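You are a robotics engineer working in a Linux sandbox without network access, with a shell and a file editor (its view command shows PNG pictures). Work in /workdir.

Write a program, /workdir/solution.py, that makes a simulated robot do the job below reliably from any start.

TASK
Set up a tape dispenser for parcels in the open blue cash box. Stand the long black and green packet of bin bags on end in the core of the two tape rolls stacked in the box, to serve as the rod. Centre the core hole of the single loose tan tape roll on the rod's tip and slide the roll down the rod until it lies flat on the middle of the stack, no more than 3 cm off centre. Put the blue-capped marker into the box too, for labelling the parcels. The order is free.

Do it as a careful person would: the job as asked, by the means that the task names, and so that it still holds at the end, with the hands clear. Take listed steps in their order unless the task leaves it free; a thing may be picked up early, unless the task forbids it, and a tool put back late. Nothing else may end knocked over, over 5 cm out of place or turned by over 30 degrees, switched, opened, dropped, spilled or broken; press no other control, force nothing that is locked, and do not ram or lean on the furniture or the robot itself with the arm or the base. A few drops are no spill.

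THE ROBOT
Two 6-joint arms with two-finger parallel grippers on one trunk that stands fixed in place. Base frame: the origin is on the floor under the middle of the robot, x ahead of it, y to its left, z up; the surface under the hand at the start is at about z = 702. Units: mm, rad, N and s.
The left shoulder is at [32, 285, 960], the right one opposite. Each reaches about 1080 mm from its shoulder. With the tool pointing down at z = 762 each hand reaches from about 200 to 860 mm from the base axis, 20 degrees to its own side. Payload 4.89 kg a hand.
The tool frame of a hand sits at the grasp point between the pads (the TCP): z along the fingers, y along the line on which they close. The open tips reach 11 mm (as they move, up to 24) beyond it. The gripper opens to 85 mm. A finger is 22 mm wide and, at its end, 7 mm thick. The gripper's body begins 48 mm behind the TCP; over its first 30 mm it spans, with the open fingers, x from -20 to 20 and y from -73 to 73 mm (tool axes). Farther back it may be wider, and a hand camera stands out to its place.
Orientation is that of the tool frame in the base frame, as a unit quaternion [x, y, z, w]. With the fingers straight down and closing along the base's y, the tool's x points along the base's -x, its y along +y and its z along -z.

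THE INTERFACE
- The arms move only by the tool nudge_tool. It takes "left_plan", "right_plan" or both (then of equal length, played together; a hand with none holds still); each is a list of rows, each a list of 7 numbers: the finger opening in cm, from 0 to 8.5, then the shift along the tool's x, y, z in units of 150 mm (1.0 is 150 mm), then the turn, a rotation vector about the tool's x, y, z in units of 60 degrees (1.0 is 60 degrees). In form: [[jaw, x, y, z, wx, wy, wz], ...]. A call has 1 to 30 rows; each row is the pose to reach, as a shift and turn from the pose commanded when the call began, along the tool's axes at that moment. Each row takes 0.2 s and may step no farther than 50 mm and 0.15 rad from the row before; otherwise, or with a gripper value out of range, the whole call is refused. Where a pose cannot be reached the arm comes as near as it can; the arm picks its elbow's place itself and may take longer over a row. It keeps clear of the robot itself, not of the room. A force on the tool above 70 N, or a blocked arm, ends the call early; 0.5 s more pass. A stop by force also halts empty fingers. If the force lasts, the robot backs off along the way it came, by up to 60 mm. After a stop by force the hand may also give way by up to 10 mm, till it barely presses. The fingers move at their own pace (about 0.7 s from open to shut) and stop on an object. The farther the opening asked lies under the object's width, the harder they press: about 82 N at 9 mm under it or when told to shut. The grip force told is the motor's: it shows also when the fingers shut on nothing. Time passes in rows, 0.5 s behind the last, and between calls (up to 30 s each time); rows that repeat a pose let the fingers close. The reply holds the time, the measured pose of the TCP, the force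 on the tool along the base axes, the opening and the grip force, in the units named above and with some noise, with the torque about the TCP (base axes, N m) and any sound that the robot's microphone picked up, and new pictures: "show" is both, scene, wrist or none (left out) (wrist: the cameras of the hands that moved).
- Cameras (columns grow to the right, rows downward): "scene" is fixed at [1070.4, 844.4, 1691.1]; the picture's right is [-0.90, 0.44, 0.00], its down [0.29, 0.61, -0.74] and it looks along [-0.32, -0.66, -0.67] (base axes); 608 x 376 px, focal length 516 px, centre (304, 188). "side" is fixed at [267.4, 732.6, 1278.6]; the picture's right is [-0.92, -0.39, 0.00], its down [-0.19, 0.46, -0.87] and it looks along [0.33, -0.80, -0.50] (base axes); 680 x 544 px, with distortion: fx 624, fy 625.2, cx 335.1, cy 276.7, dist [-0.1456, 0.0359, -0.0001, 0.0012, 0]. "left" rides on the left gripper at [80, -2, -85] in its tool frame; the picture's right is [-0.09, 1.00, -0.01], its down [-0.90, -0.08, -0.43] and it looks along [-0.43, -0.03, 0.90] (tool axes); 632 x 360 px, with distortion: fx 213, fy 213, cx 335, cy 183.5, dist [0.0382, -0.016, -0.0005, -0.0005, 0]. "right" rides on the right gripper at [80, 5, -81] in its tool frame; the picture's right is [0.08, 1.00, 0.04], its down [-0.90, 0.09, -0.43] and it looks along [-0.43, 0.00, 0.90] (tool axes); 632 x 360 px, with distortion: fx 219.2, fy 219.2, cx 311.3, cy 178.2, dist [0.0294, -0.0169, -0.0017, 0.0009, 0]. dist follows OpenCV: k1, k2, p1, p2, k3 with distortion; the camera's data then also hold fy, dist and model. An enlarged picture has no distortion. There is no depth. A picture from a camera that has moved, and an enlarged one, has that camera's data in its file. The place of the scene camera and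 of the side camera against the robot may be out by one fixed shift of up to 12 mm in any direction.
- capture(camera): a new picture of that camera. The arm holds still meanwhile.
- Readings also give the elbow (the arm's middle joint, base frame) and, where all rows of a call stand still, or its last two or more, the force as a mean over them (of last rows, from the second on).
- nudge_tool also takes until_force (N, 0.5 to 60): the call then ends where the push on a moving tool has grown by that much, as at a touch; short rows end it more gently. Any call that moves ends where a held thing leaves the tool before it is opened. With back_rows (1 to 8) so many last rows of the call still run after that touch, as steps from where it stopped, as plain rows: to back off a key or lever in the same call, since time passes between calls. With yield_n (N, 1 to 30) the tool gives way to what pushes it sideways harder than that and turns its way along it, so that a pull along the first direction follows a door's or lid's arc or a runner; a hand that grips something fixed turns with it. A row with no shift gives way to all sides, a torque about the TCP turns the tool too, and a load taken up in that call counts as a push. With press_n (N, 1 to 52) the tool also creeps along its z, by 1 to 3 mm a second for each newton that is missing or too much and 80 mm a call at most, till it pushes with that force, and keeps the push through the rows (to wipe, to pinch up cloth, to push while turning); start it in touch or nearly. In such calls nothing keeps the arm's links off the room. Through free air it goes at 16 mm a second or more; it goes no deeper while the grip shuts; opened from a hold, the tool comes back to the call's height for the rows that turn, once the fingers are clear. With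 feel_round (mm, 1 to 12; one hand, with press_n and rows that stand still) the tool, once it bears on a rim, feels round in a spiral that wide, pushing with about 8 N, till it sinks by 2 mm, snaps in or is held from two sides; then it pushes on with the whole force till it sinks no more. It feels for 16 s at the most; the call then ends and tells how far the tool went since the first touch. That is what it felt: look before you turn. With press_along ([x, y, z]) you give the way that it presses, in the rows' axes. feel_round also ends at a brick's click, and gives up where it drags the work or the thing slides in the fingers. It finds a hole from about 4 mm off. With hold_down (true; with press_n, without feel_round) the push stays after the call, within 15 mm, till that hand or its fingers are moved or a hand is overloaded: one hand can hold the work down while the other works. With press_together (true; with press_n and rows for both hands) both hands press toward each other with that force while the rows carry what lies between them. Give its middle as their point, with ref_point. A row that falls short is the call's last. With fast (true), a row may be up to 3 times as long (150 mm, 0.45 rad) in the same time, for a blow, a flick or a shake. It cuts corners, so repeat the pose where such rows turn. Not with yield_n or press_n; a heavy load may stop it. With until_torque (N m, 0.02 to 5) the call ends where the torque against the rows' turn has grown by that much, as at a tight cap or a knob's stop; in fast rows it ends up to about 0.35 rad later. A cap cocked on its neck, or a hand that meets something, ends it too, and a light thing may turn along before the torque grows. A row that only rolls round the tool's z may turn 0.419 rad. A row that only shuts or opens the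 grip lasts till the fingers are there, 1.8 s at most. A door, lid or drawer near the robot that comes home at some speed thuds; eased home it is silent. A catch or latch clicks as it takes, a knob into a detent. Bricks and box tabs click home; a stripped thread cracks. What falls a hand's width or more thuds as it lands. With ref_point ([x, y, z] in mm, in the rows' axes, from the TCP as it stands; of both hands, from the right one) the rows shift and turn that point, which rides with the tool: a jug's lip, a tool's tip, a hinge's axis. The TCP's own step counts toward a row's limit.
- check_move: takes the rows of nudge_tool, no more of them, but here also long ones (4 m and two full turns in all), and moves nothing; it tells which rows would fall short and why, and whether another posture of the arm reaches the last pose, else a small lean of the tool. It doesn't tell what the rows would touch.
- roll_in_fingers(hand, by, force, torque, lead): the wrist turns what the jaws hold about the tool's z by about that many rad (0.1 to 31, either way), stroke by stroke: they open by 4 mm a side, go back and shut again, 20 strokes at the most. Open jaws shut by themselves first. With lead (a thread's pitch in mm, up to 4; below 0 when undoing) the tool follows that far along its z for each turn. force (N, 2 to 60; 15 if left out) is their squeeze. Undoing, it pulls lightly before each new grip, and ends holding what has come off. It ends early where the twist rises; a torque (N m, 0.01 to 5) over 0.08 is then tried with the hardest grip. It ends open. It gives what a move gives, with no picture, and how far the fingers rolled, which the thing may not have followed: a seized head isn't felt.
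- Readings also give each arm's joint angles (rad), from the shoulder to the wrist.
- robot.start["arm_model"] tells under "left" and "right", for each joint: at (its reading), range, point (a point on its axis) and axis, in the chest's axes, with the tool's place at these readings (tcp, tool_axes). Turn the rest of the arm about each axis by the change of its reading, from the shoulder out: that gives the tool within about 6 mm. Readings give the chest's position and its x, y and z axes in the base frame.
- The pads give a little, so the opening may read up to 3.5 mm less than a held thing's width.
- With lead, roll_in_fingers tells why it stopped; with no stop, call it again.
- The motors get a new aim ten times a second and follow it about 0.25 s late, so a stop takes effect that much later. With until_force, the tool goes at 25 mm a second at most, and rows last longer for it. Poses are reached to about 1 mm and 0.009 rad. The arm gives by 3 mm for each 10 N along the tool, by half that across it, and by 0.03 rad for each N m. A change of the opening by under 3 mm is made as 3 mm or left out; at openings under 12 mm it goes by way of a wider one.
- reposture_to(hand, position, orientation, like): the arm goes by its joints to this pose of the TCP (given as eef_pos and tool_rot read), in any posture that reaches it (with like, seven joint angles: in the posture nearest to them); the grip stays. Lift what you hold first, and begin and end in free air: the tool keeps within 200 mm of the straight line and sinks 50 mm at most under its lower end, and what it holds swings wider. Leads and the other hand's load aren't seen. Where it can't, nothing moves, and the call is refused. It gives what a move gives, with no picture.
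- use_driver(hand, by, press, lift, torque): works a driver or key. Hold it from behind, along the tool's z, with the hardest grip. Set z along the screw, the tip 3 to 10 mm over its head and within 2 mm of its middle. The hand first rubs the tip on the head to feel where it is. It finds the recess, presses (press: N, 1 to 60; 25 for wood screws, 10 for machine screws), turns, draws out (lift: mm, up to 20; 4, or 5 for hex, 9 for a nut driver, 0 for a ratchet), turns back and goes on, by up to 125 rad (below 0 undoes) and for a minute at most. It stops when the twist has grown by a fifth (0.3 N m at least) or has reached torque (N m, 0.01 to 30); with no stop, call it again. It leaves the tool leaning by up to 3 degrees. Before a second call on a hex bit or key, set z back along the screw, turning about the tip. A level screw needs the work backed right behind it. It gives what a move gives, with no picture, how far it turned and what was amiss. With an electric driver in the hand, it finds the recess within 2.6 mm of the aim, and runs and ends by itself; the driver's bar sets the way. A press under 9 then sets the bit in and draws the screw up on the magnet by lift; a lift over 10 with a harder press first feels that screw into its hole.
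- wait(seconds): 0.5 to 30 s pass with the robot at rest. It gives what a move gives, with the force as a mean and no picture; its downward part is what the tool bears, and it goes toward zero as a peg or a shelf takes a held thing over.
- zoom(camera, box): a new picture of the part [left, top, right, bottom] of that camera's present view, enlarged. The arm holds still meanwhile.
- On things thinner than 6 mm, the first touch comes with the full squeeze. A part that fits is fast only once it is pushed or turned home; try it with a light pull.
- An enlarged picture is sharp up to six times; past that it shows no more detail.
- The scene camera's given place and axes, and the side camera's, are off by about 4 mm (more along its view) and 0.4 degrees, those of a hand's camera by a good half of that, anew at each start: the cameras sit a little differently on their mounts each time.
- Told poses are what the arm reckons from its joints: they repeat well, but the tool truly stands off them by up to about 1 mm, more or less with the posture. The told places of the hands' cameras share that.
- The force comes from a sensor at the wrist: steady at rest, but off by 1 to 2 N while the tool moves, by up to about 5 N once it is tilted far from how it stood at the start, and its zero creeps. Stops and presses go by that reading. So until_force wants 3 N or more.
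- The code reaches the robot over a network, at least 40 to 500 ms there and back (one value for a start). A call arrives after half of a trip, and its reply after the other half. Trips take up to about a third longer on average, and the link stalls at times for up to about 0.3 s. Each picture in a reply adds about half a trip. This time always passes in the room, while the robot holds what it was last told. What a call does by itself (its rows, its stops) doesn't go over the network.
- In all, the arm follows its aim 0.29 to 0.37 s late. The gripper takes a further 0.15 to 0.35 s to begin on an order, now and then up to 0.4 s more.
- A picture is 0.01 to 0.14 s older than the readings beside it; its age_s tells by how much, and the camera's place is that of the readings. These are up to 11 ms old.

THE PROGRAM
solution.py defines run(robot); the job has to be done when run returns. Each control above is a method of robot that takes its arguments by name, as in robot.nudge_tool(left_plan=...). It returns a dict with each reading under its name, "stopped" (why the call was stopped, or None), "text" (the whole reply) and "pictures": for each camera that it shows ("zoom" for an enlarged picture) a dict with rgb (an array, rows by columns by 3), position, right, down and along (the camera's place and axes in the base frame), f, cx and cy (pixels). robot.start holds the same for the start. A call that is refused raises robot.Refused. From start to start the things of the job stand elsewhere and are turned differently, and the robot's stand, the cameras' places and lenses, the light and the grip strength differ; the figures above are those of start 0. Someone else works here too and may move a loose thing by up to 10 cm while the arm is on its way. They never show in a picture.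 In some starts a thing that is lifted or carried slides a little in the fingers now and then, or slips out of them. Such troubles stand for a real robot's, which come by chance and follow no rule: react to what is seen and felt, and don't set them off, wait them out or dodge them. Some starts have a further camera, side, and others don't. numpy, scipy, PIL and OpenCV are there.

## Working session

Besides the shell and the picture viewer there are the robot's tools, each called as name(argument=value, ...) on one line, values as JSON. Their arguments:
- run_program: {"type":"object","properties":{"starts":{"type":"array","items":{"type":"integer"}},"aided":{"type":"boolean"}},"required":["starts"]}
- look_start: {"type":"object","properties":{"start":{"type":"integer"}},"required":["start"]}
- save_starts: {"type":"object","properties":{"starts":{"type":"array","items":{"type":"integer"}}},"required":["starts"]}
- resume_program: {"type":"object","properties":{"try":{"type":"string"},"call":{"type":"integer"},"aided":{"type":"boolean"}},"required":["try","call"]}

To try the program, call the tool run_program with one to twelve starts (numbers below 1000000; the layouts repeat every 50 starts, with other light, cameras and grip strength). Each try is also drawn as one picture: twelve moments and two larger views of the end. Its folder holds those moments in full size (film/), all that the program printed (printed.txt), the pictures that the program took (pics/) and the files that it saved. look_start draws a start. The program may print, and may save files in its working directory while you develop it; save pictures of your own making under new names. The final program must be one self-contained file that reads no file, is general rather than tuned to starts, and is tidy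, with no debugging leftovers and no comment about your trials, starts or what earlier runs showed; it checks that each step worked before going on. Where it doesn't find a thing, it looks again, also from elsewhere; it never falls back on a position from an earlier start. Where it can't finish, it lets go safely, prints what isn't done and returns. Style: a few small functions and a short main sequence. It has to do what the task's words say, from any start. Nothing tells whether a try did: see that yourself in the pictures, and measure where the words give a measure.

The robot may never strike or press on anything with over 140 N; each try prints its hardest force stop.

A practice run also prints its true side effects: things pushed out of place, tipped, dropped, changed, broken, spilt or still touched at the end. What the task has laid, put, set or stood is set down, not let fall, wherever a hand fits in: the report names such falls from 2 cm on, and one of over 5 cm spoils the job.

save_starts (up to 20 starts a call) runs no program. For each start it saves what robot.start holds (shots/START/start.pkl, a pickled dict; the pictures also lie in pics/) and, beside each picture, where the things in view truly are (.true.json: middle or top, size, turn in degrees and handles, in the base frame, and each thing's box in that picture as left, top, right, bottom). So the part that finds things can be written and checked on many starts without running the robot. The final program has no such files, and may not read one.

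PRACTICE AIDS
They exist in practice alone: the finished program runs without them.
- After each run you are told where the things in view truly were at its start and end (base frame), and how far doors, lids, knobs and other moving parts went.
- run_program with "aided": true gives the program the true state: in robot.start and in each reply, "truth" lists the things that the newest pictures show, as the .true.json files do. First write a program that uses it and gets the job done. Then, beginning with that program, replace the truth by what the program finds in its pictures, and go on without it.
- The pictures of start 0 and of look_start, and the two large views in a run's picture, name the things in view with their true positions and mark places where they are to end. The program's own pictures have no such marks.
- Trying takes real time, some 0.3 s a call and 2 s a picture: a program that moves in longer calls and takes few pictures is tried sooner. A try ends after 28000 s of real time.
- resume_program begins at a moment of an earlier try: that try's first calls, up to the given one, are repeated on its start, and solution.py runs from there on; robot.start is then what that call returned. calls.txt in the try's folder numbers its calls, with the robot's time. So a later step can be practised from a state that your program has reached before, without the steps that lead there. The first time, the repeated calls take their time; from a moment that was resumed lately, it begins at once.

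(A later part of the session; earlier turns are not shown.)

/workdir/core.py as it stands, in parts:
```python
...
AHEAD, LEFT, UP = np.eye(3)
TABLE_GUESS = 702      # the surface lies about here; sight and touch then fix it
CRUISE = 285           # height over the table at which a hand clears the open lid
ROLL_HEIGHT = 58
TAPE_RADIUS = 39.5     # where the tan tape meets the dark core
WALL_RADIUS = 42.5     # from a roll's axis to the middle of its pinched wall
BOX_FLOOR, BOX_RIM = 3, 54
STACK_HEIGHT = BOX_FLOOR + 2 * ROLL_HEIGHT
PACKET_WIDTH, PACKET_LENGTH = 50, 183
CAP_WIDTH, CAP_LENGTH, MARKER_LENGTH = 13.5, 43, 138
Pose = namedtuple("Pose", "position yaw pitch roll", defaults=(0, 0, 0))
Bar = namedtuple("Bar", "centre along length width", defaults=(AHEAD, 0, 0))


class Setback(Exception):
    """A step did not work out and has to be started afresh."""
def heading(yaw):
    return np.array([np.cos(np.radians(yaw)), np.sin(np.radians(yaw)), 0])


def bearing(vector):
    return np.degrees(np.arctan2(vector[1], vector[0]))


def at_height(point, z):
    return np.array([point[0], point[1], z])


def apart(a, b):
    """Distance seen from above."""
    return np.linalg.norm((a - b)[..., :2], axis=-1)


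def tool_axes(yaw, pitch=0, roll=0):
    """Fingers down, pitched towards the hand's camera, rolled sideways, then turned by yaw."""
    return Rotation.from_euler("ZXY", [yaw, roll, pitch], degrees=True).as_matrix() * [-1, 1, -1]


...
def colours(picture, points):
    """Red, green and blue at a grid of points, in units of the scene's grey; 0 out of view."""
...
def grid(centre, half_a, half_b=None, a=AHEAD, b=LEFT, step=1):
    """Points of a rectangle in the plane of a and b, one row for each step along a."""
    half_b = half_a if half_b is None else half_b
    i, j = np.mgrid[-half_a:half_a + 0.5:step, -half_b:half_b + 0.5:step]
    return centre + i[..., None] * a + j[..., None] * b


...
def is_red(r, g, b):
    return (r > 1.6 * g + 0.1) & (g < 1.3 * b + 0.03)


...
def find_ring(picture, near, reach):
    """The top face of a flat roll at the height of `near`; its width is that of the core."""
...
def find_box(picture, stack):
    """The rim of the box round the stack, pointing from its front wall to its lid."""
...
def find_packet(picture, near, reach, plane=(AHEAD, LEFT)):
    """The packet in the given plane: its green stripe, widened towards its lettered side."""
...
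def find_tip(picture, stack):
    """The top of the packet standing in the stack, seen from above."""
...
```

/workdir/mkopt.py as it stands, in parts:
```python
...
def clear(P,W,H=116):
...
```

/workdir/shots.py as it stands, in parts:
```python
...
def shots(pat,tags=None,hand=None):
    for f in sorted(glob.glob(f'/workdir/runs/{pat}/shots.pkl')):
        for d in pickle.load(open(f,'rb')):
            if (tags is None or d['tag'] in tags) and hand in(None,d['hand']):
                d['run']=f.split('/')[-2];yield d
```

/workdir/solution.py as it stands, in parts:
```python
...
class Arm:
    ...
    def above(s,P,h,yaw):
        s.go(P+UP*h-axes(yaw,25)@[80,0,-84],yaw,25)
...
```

View /workdir/my/held.png

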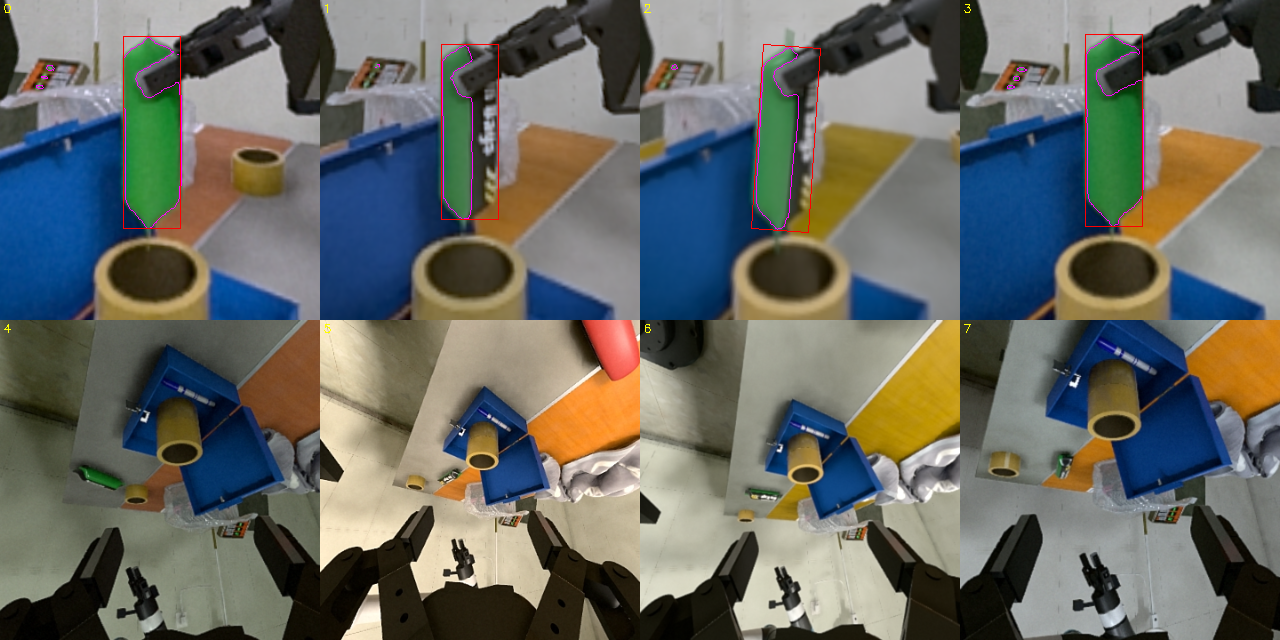

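```bash
cd /workdir && cat > p3_arm.py <<'EOF'


# ---------------------------------------------------------------- moving

class Arm:
    """One hand, steered by poses in the base frame."""

    def __init__(self, robot, side):
        self.robot, self.side, self.state = robot, side, robot.start
        self.jaw = 85
        self.taken_at = None    # where the thing in the hand was picked up
        self.held_width = 0

    def reading(self, name):
        return np.array(self.state[f"{self.side}_{name}"])

    def pose(self):
        axes = Rotation.from_quat(self.reading("tool_rot")).as_matrix() * [-1, 1, -1]
        yaw, roll, pitch = Rotation.from_matrix(axes).as_euler("ZXY", degrees=True)
        return Pose(self.reading("eef_pos"), yaw, pitch, roll)

    def look(self):
        return self.robot.capture(camera=self.side)["pictures"][self.side]

    def rows(self, goal, step, turn_step=7):
        now = self.pose()
        back = tool_axes(*now[1:]).T
        shift, turn = back @ (goal.position - now.position), np.subtract(goal[1:], now[1:])
        count = int(max(np.linalg.norm(shift) / step, np.linalg.norm(turn) / turn_step)) + 1
        rows = []
        for part in np.arange(1, count + 1) / count:
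            turned = Rotation.from_matrix(back @ tool_axes(*(now[1:] + part * turn)))
            rows.append([self.jaw / 10, *part * shift / 150, *turned.as_rotvec(degrees=True) / 60])
        return rows

    def reaches(self, goal):
        reply = self.robot.check_move(**{f"{self.side}_plan": self.rows(goal, 80, 20)})
        return "every row is in reach" in reply["text"]

    def play(self, rows, **options):
        """Runs some rows and tells whether a touch that was asked for ended them."""
        self.state = self.robot.nudge_tool(**{f"{self.side}_plan": rows}, **options)
        stopped = self.state["stopped"] or ""
        if self.taken_at and ("left the tool" in stopped or self.reading("opening") < self.held_width - 4):
            self.taken_at = None
            raise Setback("it slipped out of the fingers")
        if stopped and "as much as was asked" not in stopped:
            raise Setback(stopped)
        return bool(stopped)

    def move(self, goal, step=35, **options):
        """Goes straight to a pose and tells whether it touched something on the way."""
        for _ in range(0, len(self.rows(goal, step)), 30):
            if self.play(self.rows(goal, step)[:30], **options):
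                return True
        if np.linalg.norm(self.pose().position - goal.position) > 12:
            raise Setback("the hand fell short")
        return False

    def rise(self, z):
        now = self.pose()
        if now.position[2] < z - 5:
            self.move(now._replace(position=at_height(now.position, z)))

    def creep(self, goal):
        """Goes slowly through a tight place, where nothing should be touched."""
        if self.move(goal, step=10, until_force=6):
            raise Setback("something is in the way")

    def touch_down(self, goal):
        """Sinks to where the hand or its load just meets the ground, which is about at the goal."""
        self.creep(shifted(goal, UP * 14))
        if not self.move(shifted(goal, UP * -16), step=2, until_force=4):
            raise Setback("there is no ground where it should be")
        self.move(goal._replace(position=at_height(goal.position, self.pose().position[2] + 1.5)))

    def set_jaw(self, opening):
        self.jaw = opening
        self.play([[opening / 10, 0, 0, 0, 0, 0, 0]] * 2)

    def grip(self, width):
        self.set_jaw(width - 9)
        self.held_width = self.reading("opening")
        self.taken_at = self.pose()
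        if abs(self.held_width - width) > 6:
            self.release(width + 20)
            raise Setback("the fingers missed it")

    def release(self, opening):
        self.taken_at = None
        self.set_jaw(opening)
EOF
cat > p4_job.py <<'EOF'


def gripper_outline(jaw):
    """Points on the outside of the fingers, the gripper, its camera and the wrist."""
    levels = [(11, jaw / 2 + 8, 22), (11, jaw / 2 + 14, 12), (11, jaw / 2 + 14, -10),
              (13, jaw / 2 + 32, -22), (14, 70, -70), (38, 38, -100), (45, 45, -170), (55, 55, -240)]
    points = [(i * x, j * y, z) for x, y, z in levels for i in (-1, 1) for j in (-1, 0, 1)]
    return np.array(points + [(x, y, -85) for x in (-55, 63, 97) for y in (-20, 20)])


def clearance(pose, jaw, tops):
    """Least distance between the hand and upright columns, given by their top points."""
    hand = pose.position + gripper_outline(jaw) @ tool_axes(*pose[1:]).T
    return np.maximum(cdist(hand[:, :2], tops[:, :2]), hand[:, 2:] - tops[:, 2]).min()


def footprint(bar, width):
    return grid(bar.centre, bar.length / 2, width / 2, bar.along, np.cross(UP, bar.along), 5).reshape(-1, 3)


def marker_grasp(centre, along, roll=0):
    """The fingertips take the marker near its rear end, with the hand leaning back."""
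    angles = bearing(along), -15, roll
    return Pose(centre - along * 39 - tool_axes(*angles)[:, 2] * 20, *angles)


def marker_grasps(marker):
    return [marker_grasp(marker.centre, way * marker.along, roll) for way in (1, -1) for roll in (0, 12, -12)]


def packet_grasps(packet):
    """Near one end, so that the other can go down to the floor of the box."""
    ways = sorted([packet.along, -packet.along], key=lambda way: way[1] - way[0])
    return [Pose(packet.centre + way * (145 - packet.length / 2) + UP * 6, bearing(way), 28, roll)
            for roll in (0, 15, -15) for way in ways]


def roll_grasp(top, yaw, pitch):
    """One finger in the core and one outside pinch the wall."""
    return Pose(top - heading(yaw + 90) * WALL_RADIUS - UP * 2, yaw, pitch)


# ---------------------------------------------------------------- the job

class Job:
    def __init__(self, robot):
        self.left, self.right = Arm(robot, "left"), Arm(robot, "right")
        self.table, self.table_felt = TABLE_GUESS, False
        self.stack = self.box = None
        self.seen = {}                       # where each thing was seen last
        self.clutter = np.empty((0, 3))

    def travel(self, arm, goal):
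        """Up, across above everything on the table, and down."""
        if apart(arm.pose().position, goal.position) > 30 or abs(arm.pose().yaw - goal.yaw) > 20:
            arm.rise(self.table + CRUISE)
            arm.move(shifted(goal, UP * max(self.table + CRUISE - goal.position[2], 0)))
        arm.move(goal)

    def look_down(self, arm, spot, height):
        """A picture from as nearly straight above a spot as the arm reaches."""
        arm.rise(self.table + CRUISE)
        arm.jaw = arm.jaw if arm.taken_at else 85
        for pitch, back in (20, 0), (10, 0), (0, 80), (-15, 200), (-25, 330):
            camera = at_height(spot, self.table + height) - AHEAD * back
            pose = Pose(camera - tool_axes(0, pitch) @ HAND_CAMERA, 0, pitch)
            if arm.reaches(pose):
                break
        arm.move(pose)
        return arm.look()

    def search(self, arm, thing):
        """Looks where the thing was last, then over the table, till it is seen from right above."""
        side = 1 if arm is self.left else -1
        spots = [np.array([x, side * y, 0]) for x in (660, 500, 820) for y in (280, 520, 40)]
        for spot in ([self.seen[thing].centre] if thing in self.seen else []) + spots:
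            for height, reach in (450, 330), (370, 110):
                picture = self.look_down(arm, spot, height)
                found = thing.find(picture, at_height(spot, self.table + thing.level), reach)
                if not found:
                    break
                spot = found.centre
            else:
                self.seen[thing] = found
                return found, picture
        raise Setback(f"{thing.name} is nowhere to be seen")

    def survey_box(self):
        ring, picture = self.search(self.left, STACK)
        if not self.table_felt:
            distance = picture["position"][2] - ring.centre[2]
            self.table += distance * (1 - 2 * TAPE_RADIUS / ring.width)
        self.stack = at_height(ring.centre, self.table + STACK_HEIGHT)
        self.box = find_box(picture, ring.centre)

    def obstacles(self, thing):
        """The tops of all that stands near a thing."""
        lid = self.box._replace(centre=self.box.centre + self.box.along * 115 + UP * 175, length=65)
        tops = [self.clutter, footprint(self.box, self.box.width), footprint(lid, lid.width)]
        key = self.box._replace(centre=self.box.centre - self.box.along * 95, length=40)
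        tops.append(footprint(key, 30))
        for other, bar in self.seen.items():
            if other in (STACK, ROLL) and other is not thing:
                tops.append([bar.centre + heading(yaw) * 50 for yaw in range(0, 360, 6)])
            elif other is PACKET and other is not thing:
                tops.append(footprint(bar, PACKET_WIDTH) + UP * PACKET_WIDTH / 2)
        return np.vstack(tops)

    def choose(self, arm, thing, grasps):
        """The first grasp in reach that leaves ample room round the hand, or else the roomiest."""
        tops = self.obstacles(thing)
        for grasp in sorted(grasps, key=lambda grasp: -min(clearance(grasp, thing.jaw, tops), 12)):
            if abs(grasp.yaw) < 172 and arm.reaches(shifted(grasp, UP * 150)):
                return grasp
        raise Setback(f"{thing.name} is out of reach")

    def drift(self, arm, thing):
        """Checks that the thing still lies where it was seen."""
        before = self.seen[thing]
        found = thing.find(arm.look(), before.centre, 110)
        if found and apart(found.centre, before.centre) > 14:
            self.seen[thing] = found
            raise Setback(f"{thing.name} has been moved")
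        return found

    def pick(self, arm, thing, grasps):
        grasp = self.choose(arm, thing, grasps)
        arm.move(shifted(grasp, UP * 150))
        if not self.drift(arm, thing):
            raise Setback(f"{thing.name} is out of sight")
        arm.move(shifted(grasp, UP * 75))
        self.drift(arm, thing)
        arm.jaw = thing.jaw
        if thing is MARKER:
            arm.touch_down(grasp)
            self.table, self.table_felt = arm.pose().position[2] - 26, True
        else:
            arm.creep(grasp)
        self.drift(arm, thing)
        arm.grip(thing.width)
        arm.move(shifted(arm.pose(), UP * 150), step=20)

    def recover(self):
        """Puts back what is still in a hand and lifts both hands clear."""
        for arm in self.left, self.right:
            try:
                arm.rise(self.table + 200)
                if arm.taken_at:
                    self.travel(arm, shifted(arm.taken_at, UP * 80))
                    arm.move(shifted(arm.taken_at, UP * -5), step=3, until_force=4)
                    arm.release(arm.held_width + 15)
                    arm.rise(self.table + 200)
            except (Setback, arm.robot.Refused) as trouble:
                print("While backing off:", trouble)

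    def watch(self):
        """The left hand stands aside, with its camera on the stack."""
        self.left.move(Pose(self.stack + LEFT * 235 + UP * 215, -90, -40))

    def stand_by(self, yaw, pitch):
        """The right hand stands beside the box, from where the way to the stack passes the lid."""
        self.right.move(Pose(at_height(self.stack - AHEAD * 40 - LEFT * 270, self.table + CRUISE), yaw, pitch))

    def marker_is_in(self):
        self.survey_box()
        beside = self.stack + np.cross(UP, self.box.along) * 90
        return white_in_box(self.look_down(self.left, beside, 370), self.box) > 150

    def stow_marker(self):
        marker, picture = self.search(self.left, MARKER)
        points = grid(marker.centre + UP * 55, 200, step=5)
        self.clutter = points[ndimage.binary_opening(is_red(*colours(picture, points)), iterations=2)]
        self.pick(self.left, MARKER, marker_grasps(marker))
        self.survey_box()
        across = np.cross(UP, self.box.along)
        spot = self.box.centre + across * (65 + (self.stack - self.box.centre) @ across)
        goal = marker_grasp(at_height(spot, self.table + BOX_FLOOR + MARKER.level), self.box.along)
        self.left.move(shifted(goal, UP * 170 + across * 20))
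        self.left.move(shifted(goal, UP * 80 + across * 10))
        self.left.creep(shifted(goal, UP * 50))
        self.left.touch_down(goal)
        self.left.release(20)
        self.left.move(shifted(goal, UP * 60), step=20)
        self.left.move(shifted(goal, UP * 170 + across * 20))

    def rod_stands(self):
        self.stand_by(0, 0)
        self.survey_box()
        self.tip = find_tip(self.left.look(), self.stack)
        self.watch()
        return self.tip is not None

    def stand_rod(self):
        arm = self.right
        self.search(arm, ROLL)
        packet, _ = self.search(arm, PACKET)
        self.pick(arm, PACKET, packet_grasps(packet))
        self.stand_by(0, -10)
        upright = arm.taken_at.pitch - 90
        arm.move(Pose(self.stack - AHEAD * 6 + UP * 175, 0, upright))
        hand = arm.pose().position
        held = find_packet(self.left.look(), hand - UP * 55, 40, (AHEAD, UP))
        if not held:
            raise Setback("the packet is not to be seen in the hand")
        down = held.along * -np.sign(held.along[2])
        foot = (held.centre + down * (held.length / 2 + 6) - hand) @ tool_axes(0, upright)
        upright += np.degrees(np.arcsin(down[0]))

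        def foot_at(depth, lean):
            return Pose(self.stack - UP * depth - tool_axes(0, upright + lean) @ foot, 0, upright + lean)

        arm.move(foot_at(-15, 0))
        arm.creep(foot_at(60, 0))
        arm.touch_down(foot_at(2 * ROLL_HEIGHT, 4.5))
        arm.release(arm.held_width + 6)
        arm.set_jaw(PACKET.jaw)
        arm.move(shifted(arm.pose(), tool_axes(0, upright)[:, 2] * -70), step=15)
        del self.seen[PACKET]
        arm.rise(self.table + CRUISE)

    def roll_is_on(self):
        self.stand_by(-90, 0)
        picture = self.look_down(self.left, self.stack, 400)
        top = find_ring(picture, self.stack + UP * ROLL_HEIGHT, 40)
        self.watch()
        return bool(top) and apart(top.centre, self.stack) < 25

    def thread_roll(self):
        arm = self.right
        top = at_height(self.tip, self.tip[2] + ROLL_HEIGHT + 20)
        pitch = next((p for p in (0, 10) if arm.reaches(roll_grasp(top, -90, p))), 20)
        roll, _ = self.search(arm, ROLL)
        yaws = sorted(range(-150, 180, 30), key=lambda yaw: abs(yaw + 89))
        self.pick(arm, ROLL, [roll_grasp(roll.centre, yaw, pitch) for yaw in yaws])
        self.stand_by(-90, pitch)
        arm.move(roll_grasp(top, -90, pitch))
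        lean = at_height(self.tip - self.stack, 0)
        arm.creep(roll_grasp(self.stack + 0.7 * lean + UP * (ROLL_HEIGHT + 30), -90, pitch))
        arm.touch_down(roll_grasp(self.stack + 0.25 * lean + UP * ROLL_HEIGHT, -90, pitch))
        arm.release(21)
        arm.move(shifted(arm.pose(), UP * 80), step=20)


def carry_out(job, is_done, step, tries=8):
    """Repeats a step until its result is seen."""
    for tries_left in range(tries, -1, -1):
        try:
            if is_done():
                return True
            if tries_left:
                step()
        except (Setback, job.left.robot.Refused) as trouble:
            print("Setback:", trouble)
            job.recover()
    return False


def run(robot):
    job = Job(robot)
    if not carry_out(job, job.marker_is_in, job.stow_marker):
        print("Not done: the marker is not in the box.")
    if not carry_out(job, job.rod_stands, job.stand_rod):
        print("Not done: the packet does not stand in the stack, and the roll is not on it.")
    elif not carry_out(job, job.roll_is_on, job.thread_roll):
        print("Not done: the roll does not lie on the stack.")
EOF
python3 - <<'EOF'
s=open('p1_base.py').read()
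s=s.replace('''def apart(a, b):''','''def shifted(pose, offset):
    return pose._replace(position=pose.position + offset)


def apart(a, b):''')
s=s.replace('ROLL_HEIGHT = 58\n','HAND_CAMERA = np.array([80, 0, -84])\nROLL_HEIGHT = 58\n')
s=s.replace('''defaults=(AHEAD, 0, 0))
''','''defaults=(AHEAD, 0, 0))
Thing = namedtuple("Thing", "name find level width jaw", defaults=(0, 0))
''')
open('p1_base.py','w').write(s)
s=open('p2_vision.py').read()
s+='''

def find_stack(picture, near, reach):
    ring = find_ring(picture, near, reach)
    return ring if ring and find_box(picture, ring.centre) else None


def white_in_box(picture, box):
    """Square millimetres of white barrel on the floor of the box, left of the stack."""
    across = np.cross(UP, box.along)
    middle = box.centre + across * 85 + UP * (10 - BOX_RIM)
    r, _, b = colours(picture, grid(middle, box.length / 2 - 8, 28, box.along, across))
    return np.sum((r > 0.3) & (r > 0.55 * b) & (r < 1.15 * b))


STACK = Thing("the stack", find_stack, STACK_HEIGHT)
MARKER = Thing("the marker", find_marker, 7, CAP_WIDTH, 35)
PACKET = Thing("the packet", find_packet, 26, PACKET_WIDTH, 72)
ROLL = Thing("the roll", find_ring, ROLL_HEIGHT, 14, 40)
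'''
open('p2_vision.py','w').write(s)
EOF
cat > debug.py <<'EOF'


# ---- practice only
import pickle as _pk, sys as _sys, traceback as _tb
_run = run
_LOG = []; _SHOTS = []
def _where():
    f = _sys._getframe(2); n = []
    while f:
        if f.f_code.co_name not in ('play', 'move', 'run', 'carry_out', 'look', '<genexpr>') and 'solution' in f.f_code.co_filename: n.append(f.f_code.co_name)
        f = f.f_back
    return '/'.join(n[::-1])
class _Proxy:
    def __init__(s, r): s.r = r; s.start = r.start; s.Refused = r.Refused; s.last = r.start
    def nudge_tool(s, **k):
        o = s.last = s.r.nudge_tool(**k); n = 'left' if 'left_plan' in k else 'right'
        a = Rotation.from_matrix(Rotation.from_quat(o[n + '_tool_rot']).as_matrix() * [-1, 1, -1]).as_euler("ZXY", degrees=True)
        st = o['stopped'] or ''
        st = 'TOUCH' if 'as much as' in st else st[:90]
        _LOG.append(f"{o['clock']} {n[0]} {_where()} {[round(v) for v in o[n+'_eef_pos']]} y{a[0]:.0f} p{a[2]:.0f} r{a[1]:.0f} o{o[n+'_opening']} g{o[n+'_grasp_force']:.0f} F{[round(v) for v in o[n+'_contact_force']]} {st}")
        return o
    def check_move(s, **k):
        o = s.r.check_move(**k)
        if 'every row' not in o['text']: _LOG.append('  check ' + _where() + ' ' + o['text'][:160].replace('\n', ' '))
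        return o
    def capture(s, camera):
        o = s.r.capture(camera=camera)
        _SHOTS.append(dict(tag=_where(), hand=camera, truth=o.get('truth'), pic=o['pictures'][camera], p=np.array(s.last.get(camera + '_eef_pos', [0, 0, 0])), clock=s.last['clock']))
        t = [(x['name'][:9], [round(v) for v in x['centre']], round(x.get('yaw', 0)), x.get('tilt')) for x in o.get('truth') or [] if x['name'][:6] in ('roll o', 'spare ', 'marker') and x['name'] != "marker's cap"]
        new = [x for x in t if x not in _Proxy.known]; _Proxy.known += new
        _LOG.append(f"  shot {len(_SHOTS)-1} {new or ''}")
        return o
    known = []
    def __getattr__(s, n): return getattr(s.r, n)
def _fmt(v):
    if isinstance(v, Bar): return f"{np.round(v.centre,1).tolist()} a{bearing(v.along):.0f} z{v.along[2]:.2f} l{v.length:.0f} w{v.width:.1f}"
    return str(np.round(v, 1).tolist()) if isinstance(v, (np.ndarray, np.number, float)) else str(v)
def _spy(f):
    def g(*a, **k):
        v = f(*a, **k); _LOG[-1] += f" | {f.__name__} {_fmt(v)}"
        if _SHOTS: _SHOTS[-1].setdefault('calls', []).append((f.__name__, [tuple(x) if isinstance(x, Bar) else x for x in a[1:]]))
        return v
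    return g
for _n in ('find_ring', 'find_box', 'find_packet', 'find_marker', 'find_tip', 'white_in_box'):
    if _n in globals(): globals()[_n] = _spy(globals()[_n])
MARKER = MARKER._replace(find=find_marker); PACKET = PACKET._replace(find=find_packet); ROLL = ROLL._replace(find=find_ring)
_print = print
def print(*a): _print(*a); _LOG.append('>> ' + ' '.join(map(str, a)))
def run(robot):
    try: _run(_Proxy(robot))
    except Exception: _LOG.append(_tb.format_exc()); raise
    finally: open('log.txt', 'w').write('\n'.join(_LOG) + '\n'); _pk.dump(_SHOTS, open('shots.pkl', 'wb'))
EOF
cat > build.sh <<'EOF'
#!/bin/bash
cd /workdir; cat p1_base.py p2_vision.py p3_arm.py p4_job.py > core.py
if [ "$1" = clean ]; then cp core.py solution.py; else cat core.py debug.py > solution.py; fi
python3 -c "import solution" && wc -l core.py
EOF
chmod +x build.sh; ./build.sh; head -3 p2_vision.py
```

```text
600 core.py

# ---------------------------------------------------------------- seeing
```

run_program(starts=[1,4], aided=true)

```text
start 1: the program ran to its end; ended at 624 s after 666 calls; force stops 0; side effects: tape roll tipped; cash box tipped; spare tape tipped; cash box was pushed out of place; picture: runs/007_start1/film.png
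truly, at the start (base frame, mm): roll of bin bags middle [647.0, -322.0, 724.0], turned -102.0 degrees; cash box middle [636.0, 37.0, 726.0], turned -96.0 degrees; spare roll of tape middle [503.0, -505.0, 727.0], turned -67.0 degrees; spare roll of tape middle [645.0, 36.0, 788.0], turned 84.0 degrees; marker pen middle [651.0, 209.0, 705.0], turned -50.0 degrees; cash box's lid middle [761.0, 24.0, 827.0], turned to 105.0 degrees (shut 0.0, open 105.0); roll of packing tape middle [645.0, 36.0, 730.0], turned 84.0 degrees; cash box's key middle [558.0, 38.0, 730.0], turned to -0.0 degrees (shut 0.0, open 90.0); marker's cap middle [616.0, 252.0, 706.0], turned -50.0 degrees; stapler arm middle [689.0, 344.0, 742.0], turned to -0.0 degrees (shut 0.0, open 9.0); stapler middle [691.0, 344.0, 715.0], turned 174.0 degrees
truly, at the end (base frame, mm): roll of bin bags middle [647.0, -322.0, 724.0], turned -102.0 degrees; cash box middle [411.0, 22.0, 781.0], turned -69.0 degrees; spare roll of tape middle [503.0, -505.0, 727.0], turned -67.0 degrees; spare roll of tape middle [512.0, 13.0, 758.0], turned 85.0 degrees; marker pen middle [522.0, 73.0, 723.0], turned -136.0 degrees; cash box's key middle [378.0, 2.0, 849.0], turned to -0.0 degrees (shut 0.0, open 90.0); roll of packing tape middle [434.0, 18.0, 759.0], turned 117.0 degrees; cash box's lid middle [555.0, 76.0, 730.0], turned to 105.0 degrees (shut 0.0, open 105.0); marker's cap middle [477.0, 103.0, 713.0], turned -136.0 degrees
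truly, parts that move: cash box's lid turns from 0 (shut) to 105 (open) degrees: 105 at the start, 96.7 to 105 on the way, 105 at the end; cash box's key turns from 0 (shut) to 90 (open) degrees: -0 at the start, -0 to -0 on the way, -0 at the end; stapler arm turns from 0 (shut) to 9 (open) degrees: -0 at the start, -0 to -0 on the way, -0 at the end
Setback: the stack is nowhere to be seen
Setback: the stack is nowhere to be seen
Setback: the stack is nowhere to be seen
Setback: the stack is nowhere to be seen
Setback: the stack is nowhere to be seen
Setback: the stack is nowhere to be seen
Setback: the stack is nowhere to be seen
Setback: the stack is nowhere to be seen
Not done: the marker is not in the box.
Setback: the stack is nowhere to be seen
Setback: the stack is nowhere to be seen
Setback: the stack is nowhere to be seen
Setback: the stack is nowhere to be seen
Setback: the stack is nowhere to be seen
Setback: the stack is nowhere to be seen
Setback: the stack is nowhere to be seen
Setback: the stack is nowhere to be seen
Setback: the stack is nowhere to be seen
Not done: the packet does not stand in the stack, and the roll is not on it.

start 4: the program ran to its end; ended at 257 s after 213 calls; force stops 0; side effects: spare tape tipped; picture: runs/007_start4/film.png
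truly, at the start (base frame, mm): roll of bin bags middle [625.0, -28.0, 720.0], turned 116.0 degrees; cash box middle [670.0, 213.0, 721.0], turned -85.0 degrees; spare roll of tape middle [832.0, -343.0, 724.0], turned 110.0 degrees; spare roll of tape middle [678.0, 214.0, 785.0], turned 95.0 degrees; marker pen middle [656.0, 388.0, 701.0], turned 26.0 degrees; cash box's lid middle [791.0, 223.0, 820.0], turned to 105.0 degrees (shut 0.0, open 105.0); stapler arm middle [601.0, 516.0, 733.0], turned to -0.0 degrees (shut 0.0, open 9.0); marker's cap middle [632.0, 436.0, 701.0], turned 26.0 degrees; roll of packing tape middle [678.0, 214.0, 727.0], turned 95.0 degrees; stapler middle [602.0, 517.0, 710.0], turned -125.0 degrees; cash box's key middle [595.0, 201.0, 725.0], turned to -0.0 degrees (shut 0.0, open 90.0)
truly, at the end (base frame, mm): roll of bin bags middle [687.0, 212.0, 787.0], turned 177.0 degrees; cash box middle [670.0, 213.0, 721.0], turned -85.0 degrees; spare roll of tape middle [683.0, 211.0, 843.0], turned -65.0 degrees; spare roll of tape middle [679.0, 214.0, 785.0], turned 95.0 degrees; marker pen middle [665.0, 278.0, 704.0], turned 94.0 degrees; stapler arm middle [601.0, 516.0, 733.0], turned to -0.0 degrees (shut 0.0, open 9.0); cash box's lid middle [791.0, 223.0, 820.0], turned to 105.0 degrees (shut 0.0, open 105.0); stapler middle [602.0, 517.0, 710.0], turned -125.0 degrees; cash box's key middle [595.0, 201.0, 725.0], turned to -0.0 degrees (shut 0.0, open 90.0); roll of packing tape middle [678.0, 214.0, 727.0], turned 95.0 degrees; marker's cap middle [612.0, 274.0, 704.0], turned 94.0 degrees
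truly, parts that move: cash box's lid turns from 0 (shut) to 105 (open) degrees: 105 at the start, 105 to 105 on the way, 105 at the end; stapler arm turns from 0 (shut) to 9 (open) degrees: -0 at the start, -0 to -0 on the way, -0 at the end; cash box's key turns from 0 (shut) to 90 (open) degrees: -0 at the start, -0 to -0 on the way, -0 at the end
Setback: the hand fell short
Setback: it slipped out of the fingers
Setback: it slipped out of the fingers
```

```bash
cd /workdir && head -12 runs/007_start1/log.txt | cut -c1-330; echo; cat runs/007_start4/log.txt | cut -c1-260 | sed 's/marker_is_in\///;s/stow_marker\///;s/stand_rod\///;s/thread_roll\///;s/survey_box\///' | grep -v 'rise' | head -75
```

```text
2.0 l marker_is_in/survey_box/search/look_down [706, 280, 1046] y0 p20 r-0 o85.2 g0 F[-2, 0, 1] 
  shot 0 [('roll of b', [647, -322, 724], -102, 2), ('spare rol', [503, -505, 727], -67, 0), ('spare rol', [645, 36, 788], 84, 0), ('marker pe', [651, 209, 705], -50, 89), ('roll of p', [645, 36, 730], 84, 0)] | find_ring [645.9, 41.9, 821.0] a0 z0.00 l0 w77.4 | find_box [638.6, 50.7, 756.0] a-6 z0.00 l161 w244.6
4.8 l marker_is_in/survey_box/search/look_down [692, 42, 965] y-0 p20 r0 o85.2 g0 F[-2, -1, 1] 
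  shot 1  | find_ring [646.0, 35.8, 821.0] a0 z0.00 l0 w77.7 | find_box [634.9, 36.5, 756.0] a-6 z0.00 l154 w233.5 | find_box [634.9, 36.5, 756.0] a-6 z0.00 l154 w233.5
6.0 l marker_is_in/look_down/rise [692, 42, 983] y0 p20 r0 o85.2 g0 F[-1, -1, 0] 
7.4 l marker_is_in/look_down [703, 125, 961] y0 p20 r0 o85.2 g0 F[-2, -2, 1] 
  shot 2  | white_in_box 0
8.8 l stow_marker/search/look_down/rise [703, 125, 983] y0 p20 r-0 o85.2 g0 F[-1, -2, 0] 
10.6 l stow_marker/search/look_down [707, 280, 1041] y0 p20 r-0 o85.2 g0 F[-2, -2, 0] 
  shot 3  | find_marker [648.4, 215.2, 704.7] a-51 z0.00 l138 w14.5
12.5 l stow_marker/search/look_down [694, 215, 962] y-0 p20 r0 o85.2 g0 F[-2, -2, 0] 
  shot 4  | find_marker [647.7, 216.1, 704.7] a-50 z0.00 l138 w14.6

1.6 l search/look_down [706, 280, 1046] y-0 p20 r0 o85.3 g0 F[-1, 1, 0] 
  shot 0 [('roll of b', [625, -28, 720], 116, 2), ('spare rol', [832, -343, 724], 110, 0), ('spare rol', [678, 214, 785], 95, 0), ('marker pe', [656, 388, 701], 26, 90), ('roll of p', [678, 214, 727], 95, 0)] | find_ring [679.1, 212.8, 821.0] a0 z0.00 l0 w77.1
3.4 l search/look_down [725, 213, 966] y-0 p20 r-0 o85.3 g0 F[-2, 1, 1] 
  shot 1  | find_ring [679.1, 212.4, 821.0] a0 z0.00 l0 w77.7 | find_box [668.4, 210.3, 756.0] a4 z0.00 l151 w228.5 | find_box [668.4, 210.3, 756.0] a4 z0.00 l151 w228.5
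6.0 l look_down [718, 302, 962] y0 p20 r0 o85.3 g0 F[-1, 0, 0] 
  shot 2  | white_in_box 0
8.1 l search/look_down [706, 280, 1041] y0 p20 r0 o85.3 g0 F[-1, 1, 0] 
  shot 3  | find_marker [656.0, 391.4, 704.8] a-61 z0.00 l138 w13.1
10.0 l search/look_down [702, 392, 962] y0 p20 r-0 o85.3 g0 F[-2, 1, 0] 
  shot 4  | find_marker [656.1, 391.4, 704.8] a-61 z0.00 l138 w14.0
13.2 l pick [636, 430, 875] y-62 p-15 r0 o85.3 g0 F[-1, 0, 1] 
  shot 5  | find_marker [652.8, 394.7, 704.8] a-61 z0.00 l138 w14.4
14.8 l pick [635, 430, 798] y-62 p-15 r-0 o85.3 g0 F[-1, 0, 2] 
  shot 6  | find_marker [653.0, 395.4, 704.8] a-60 z0.00 l138 w14.0
18.2 l pick/touch_down/creep [635, 430, 738] y-62 p-15 r-0 o34.9 g0 F[-1, 0, 1] 
21.1 l pick/touch_down [635, 430, 720] y-61 p-15 r-0 o34.9 g0 F[-2, 0, 2] TOUCH
21.9 l pick/touch_down [635, 430, 722] y-62 p-15 r0 o34.9 g0 F[-1, 0, 1] 
  shot 7  | find_marker [652.5, 397.1, 704.8] a-60 z0.00 l138 w14.9
23.7 l pick/grip/set_jaw [635, 430, 722] y-62 p-15 r0 o12.2 g17 F[-1, 0, 1] 
26.0 l pick [635, 430, 872] y-62 p-15 r0 o12.2 g17 F[-1, -1, 0] 
30.4 l search/look_down [726, 212, 1039] y-0 p20 r0 o12.2 g17 F[-1, 1, 1] 
  shot 8 [('marker pe', [752, 212, 995], 34, 54)] | find_ring [678.9, 212.2, 814.6] a0 z0.00 l0 w78.7 | find_box [668.2, 209.6, 749.6] a4 z0.00 l154 w233.3
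32.3 l search/look_down [726, 212, 960] y-0 p20 r-0 o12.2 g18 F[-1, 0, 2] 
  shot 9 [('marker pe', [758, 213, 927], 51, 70)] | find_ring [678.8, 212.3, 814.6] a0 z0.00 l0 w79.9 | find_box [667.7, 210.1, 749.6] a4 z0.00 l154 w232.8 | find_box [667.7, 210.1, 749.6] a4 z0.00 l154 w232.8
34.4 l stow_marker [617, 294, 895] y5 p-15 r-0 o12.2 g18 F[0, 0, 1] 
35.7 l stow_marker [618, 282, 805] y5 p-15 r0 o12.2 g18 F[0, 0, 1] 
37.6 l creep [618, 273, 775] y4 p-15 r-0 o12.2 g18 F[0, 0, 1] 
40.0 l touch_down/creep [618, 273, 739] y5 p-15 r-0 o12.2 g17 F[0, -1, 1] 
42.0 l touch_down [619, 273, 730] y5 p-15 r-0 o12.2 g18 F[0, 0, 1] TOUCH
42.8 l touch_down [619, 272, 732] y4 p-15 r0 o12.2 g18 F[0, -1, 0] 
44.3 l release/set_jaw [619, 272, 732] y4 p-15 r0 o20.2 g0 F[1, 0, 1] 
45.6 l stow_marker [618, 274, 785] y4 p-15 r-0 o20.2 g0 F[1, -1, 0] 
47.1 l stow_marker [617, 292, 895] y4 p-15 r-0 o20.2 g0 F[0, -1, 0] 
50.5 l search/look_down [726, 211, 1039] y0 p20 r-0 o85.3 g0 F[-1, 0, 0] 
  shot 10 [('marker pe', [665, 278, 704], 94, 90)] | find_ring [679.0, 212.1, 814.6] a0 z0.00 l0 w78.6 | find_box [668.3, 209.6, 749.6] a4 z0.00 l154 w233.5
52.2 l search/look_down [725, 213, 960] y0 p20 r0 o85.3 g0 F[-1, 0, 1] 
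  shot 11  | find_ring [678.8, 212.4, 814.6] a0 z0.00 l0 w79.8 | find_box [667.7, 210.4, 749.6] a4 z0.00 l154 w232.7 | find_box [667.7, 210.4, 749.6] a4 z0.00 l154 w232.7
54.7 l look_down [718, 302, 960] y-0 p20 r-0 o85.3 g0 F[-1, 0, 1] 
  shot 12  | white_in_box 1072
56.3 r rod_stands/stand_by [639, -57, 980] y-0 p-0 r-0 o85.3 g0 F[-1, 0, 0] 
58.7 l rod_stands/search/look_down [725, 211, 1040] y0 p20 r0 o85.3 g0 F[-1, 1, 1] 
  shot 13  | find_ring [678.9, 211.9, 814.6] a0 z0.00 l0 w78.6 | find_box [668.1, 209.5, 749.6] a4 z0.00 l154 w233.2
60.4 l rod_stands/search/look_down [725, 212, 959] y0 p20 r-0 o85.3 g0 F[0, 0, 1] 
  shot 14  | find_ring [678.9, 212.3, 814.6] a0 z0.00 l0 w79.7 | find_box [668.0, 210.3, 749.6] a4 z0.00 l154 w232.8 | find_box [668.0, 210.3, 749.6] a4 z0.00 l154 w232.8
  shot 15  | find_tip None
64.6 l rod_stands/watch [679, 448, 1031] y-90 p-40 r0 o85.3 g0 F[-2, 1, 2] 
66.8 r search/look_down [706, -281, 1039] y-0 p20 r0 o85.3 g0 F[0, 0, 0] 
  shot 16  | find_ring [833.1, -343.2, 753.6] a0 z0.00 l0 w77.7
  check search/look_down/reaches right hand would fall short: row 3 (row 3: joint 3 at its end (1 is at the shoulder); short by 39.0 mm and 0.0 rad; no clear posture reaches the last pose from 
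69.4 r search/look_down [897, -343, 967] y0 p10 r-0 o85.3 g0 F[0, 0, 0] 
  shot 17  | find_ring [832.6, -343.5, 753.6] a0 z0.00 l0 w78.4
>> Setback: the hand fell short
73.4 r rod_stands/stand_by [638, -58, 980] y0 p-0 r-0 o85.3 g0 F[0, 0, 0] 
77.5 l rod_stands/search/look_down [725, 212, 1036] y-0 p20 r0 o85.3 g0 F[0, 1, 1] 
  shot 18  | find_ring [679.3, 212.3, 814.6] a0 z0.00 l0 w78.5 | find_box [668.4, 210.0, 749.6] a5 z0.00 l154 w233.1
79.1 l rod_stands/search/look_down [726, 212, 959] y-0 p20 r-0 o85.3 g0 F[-2, 1, 1] 
  shot 19  | find_ring [678.7, 212.4, 814.6] a0 z0.00 l0 w79.8 | find_box [667.7, 210.2, 749.6] a4 z0.00 l153 w232.5 | find_box [667.7, 210.2, 749.6] a4 z0.00 l153 w232.5
  shot 20  | find_tip None
83.4 l rod_stands/watch [677, 447, 1030] y-90 p-40 r0 o85.3 g0 F[-2, 0, 2] 
  check search/look_down/reaches right hand would fall short: row 5 (row 5: joint 3 at its end (1 is at the shoulder); short by 67.0 mm and 0.07 rad; no clear posture reaches the last pose from
  check search/look_down/reaches right hand would fall short: row 5 (row 5: joint 3 at its end (1 is at the shoulder); short by 40.0 mm and 0.017 rad; no clear posture reaches the last pose fro
86.4 r search/look_down [833, -344, 1061] y0 p0 r0 o85.3 g0 F[0, 0, 0] 
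  shot 21  | find_ring [832.5, -344.6, 753.6] a0 z0.00 l0 w77.9
  check search/look_down/reaches right hand would fall short: row 2 (row 2: joint 3 at its end (1 is at the shoulder); short by 27.0 mm and 0.087 rad; no clear posture reaches the last pose fro
88.5 r search/look_down [898, -345, 969] y-0 p10 r-0 o85.3 g0 F[0, 0, 0] 
  shot 22  | find_ring [832.5, -343.8, 753.6] a0 z0.00 l0 w78.4
91.7 r search/look_down [706, -279, 1039] y-0 p20 r-0 o85.3 g0 F[0, -1, -1] 
  shot 23  | find_packet [625.6, -33.2, 721.6] a-65 z0.00 l178 w22.5
94.2 r search/look_down [672, -33, 959] y-0 p20 r-0 o85.3 g0 F[0, -1, 0] 
  shot 24  | find_packet [625.4, -29.9, 721.6] a-64 z0.00 l178 w18.3
97.1 r pick [649, -81, 878] y-64 p28 r0 o85.3 g0 F[1, 1, 1] 
  shot 25  | find_packet [626.6, -29.9, 721.6] a-65 z0.00 l178 w18.3
98.5 r pick [649, -81, 802] y-64 p28 r0 o85.3 g0 F[0, 0, 1] 
  shot 26  | find_packet [626.6, -29.4, 721.6] a-64 z0.00 l176 w17.0
102.3 r pick/creep [650, -80, 727] y-64 p28 r-0 o72.0 g0 F[0, 0, 0] 
```

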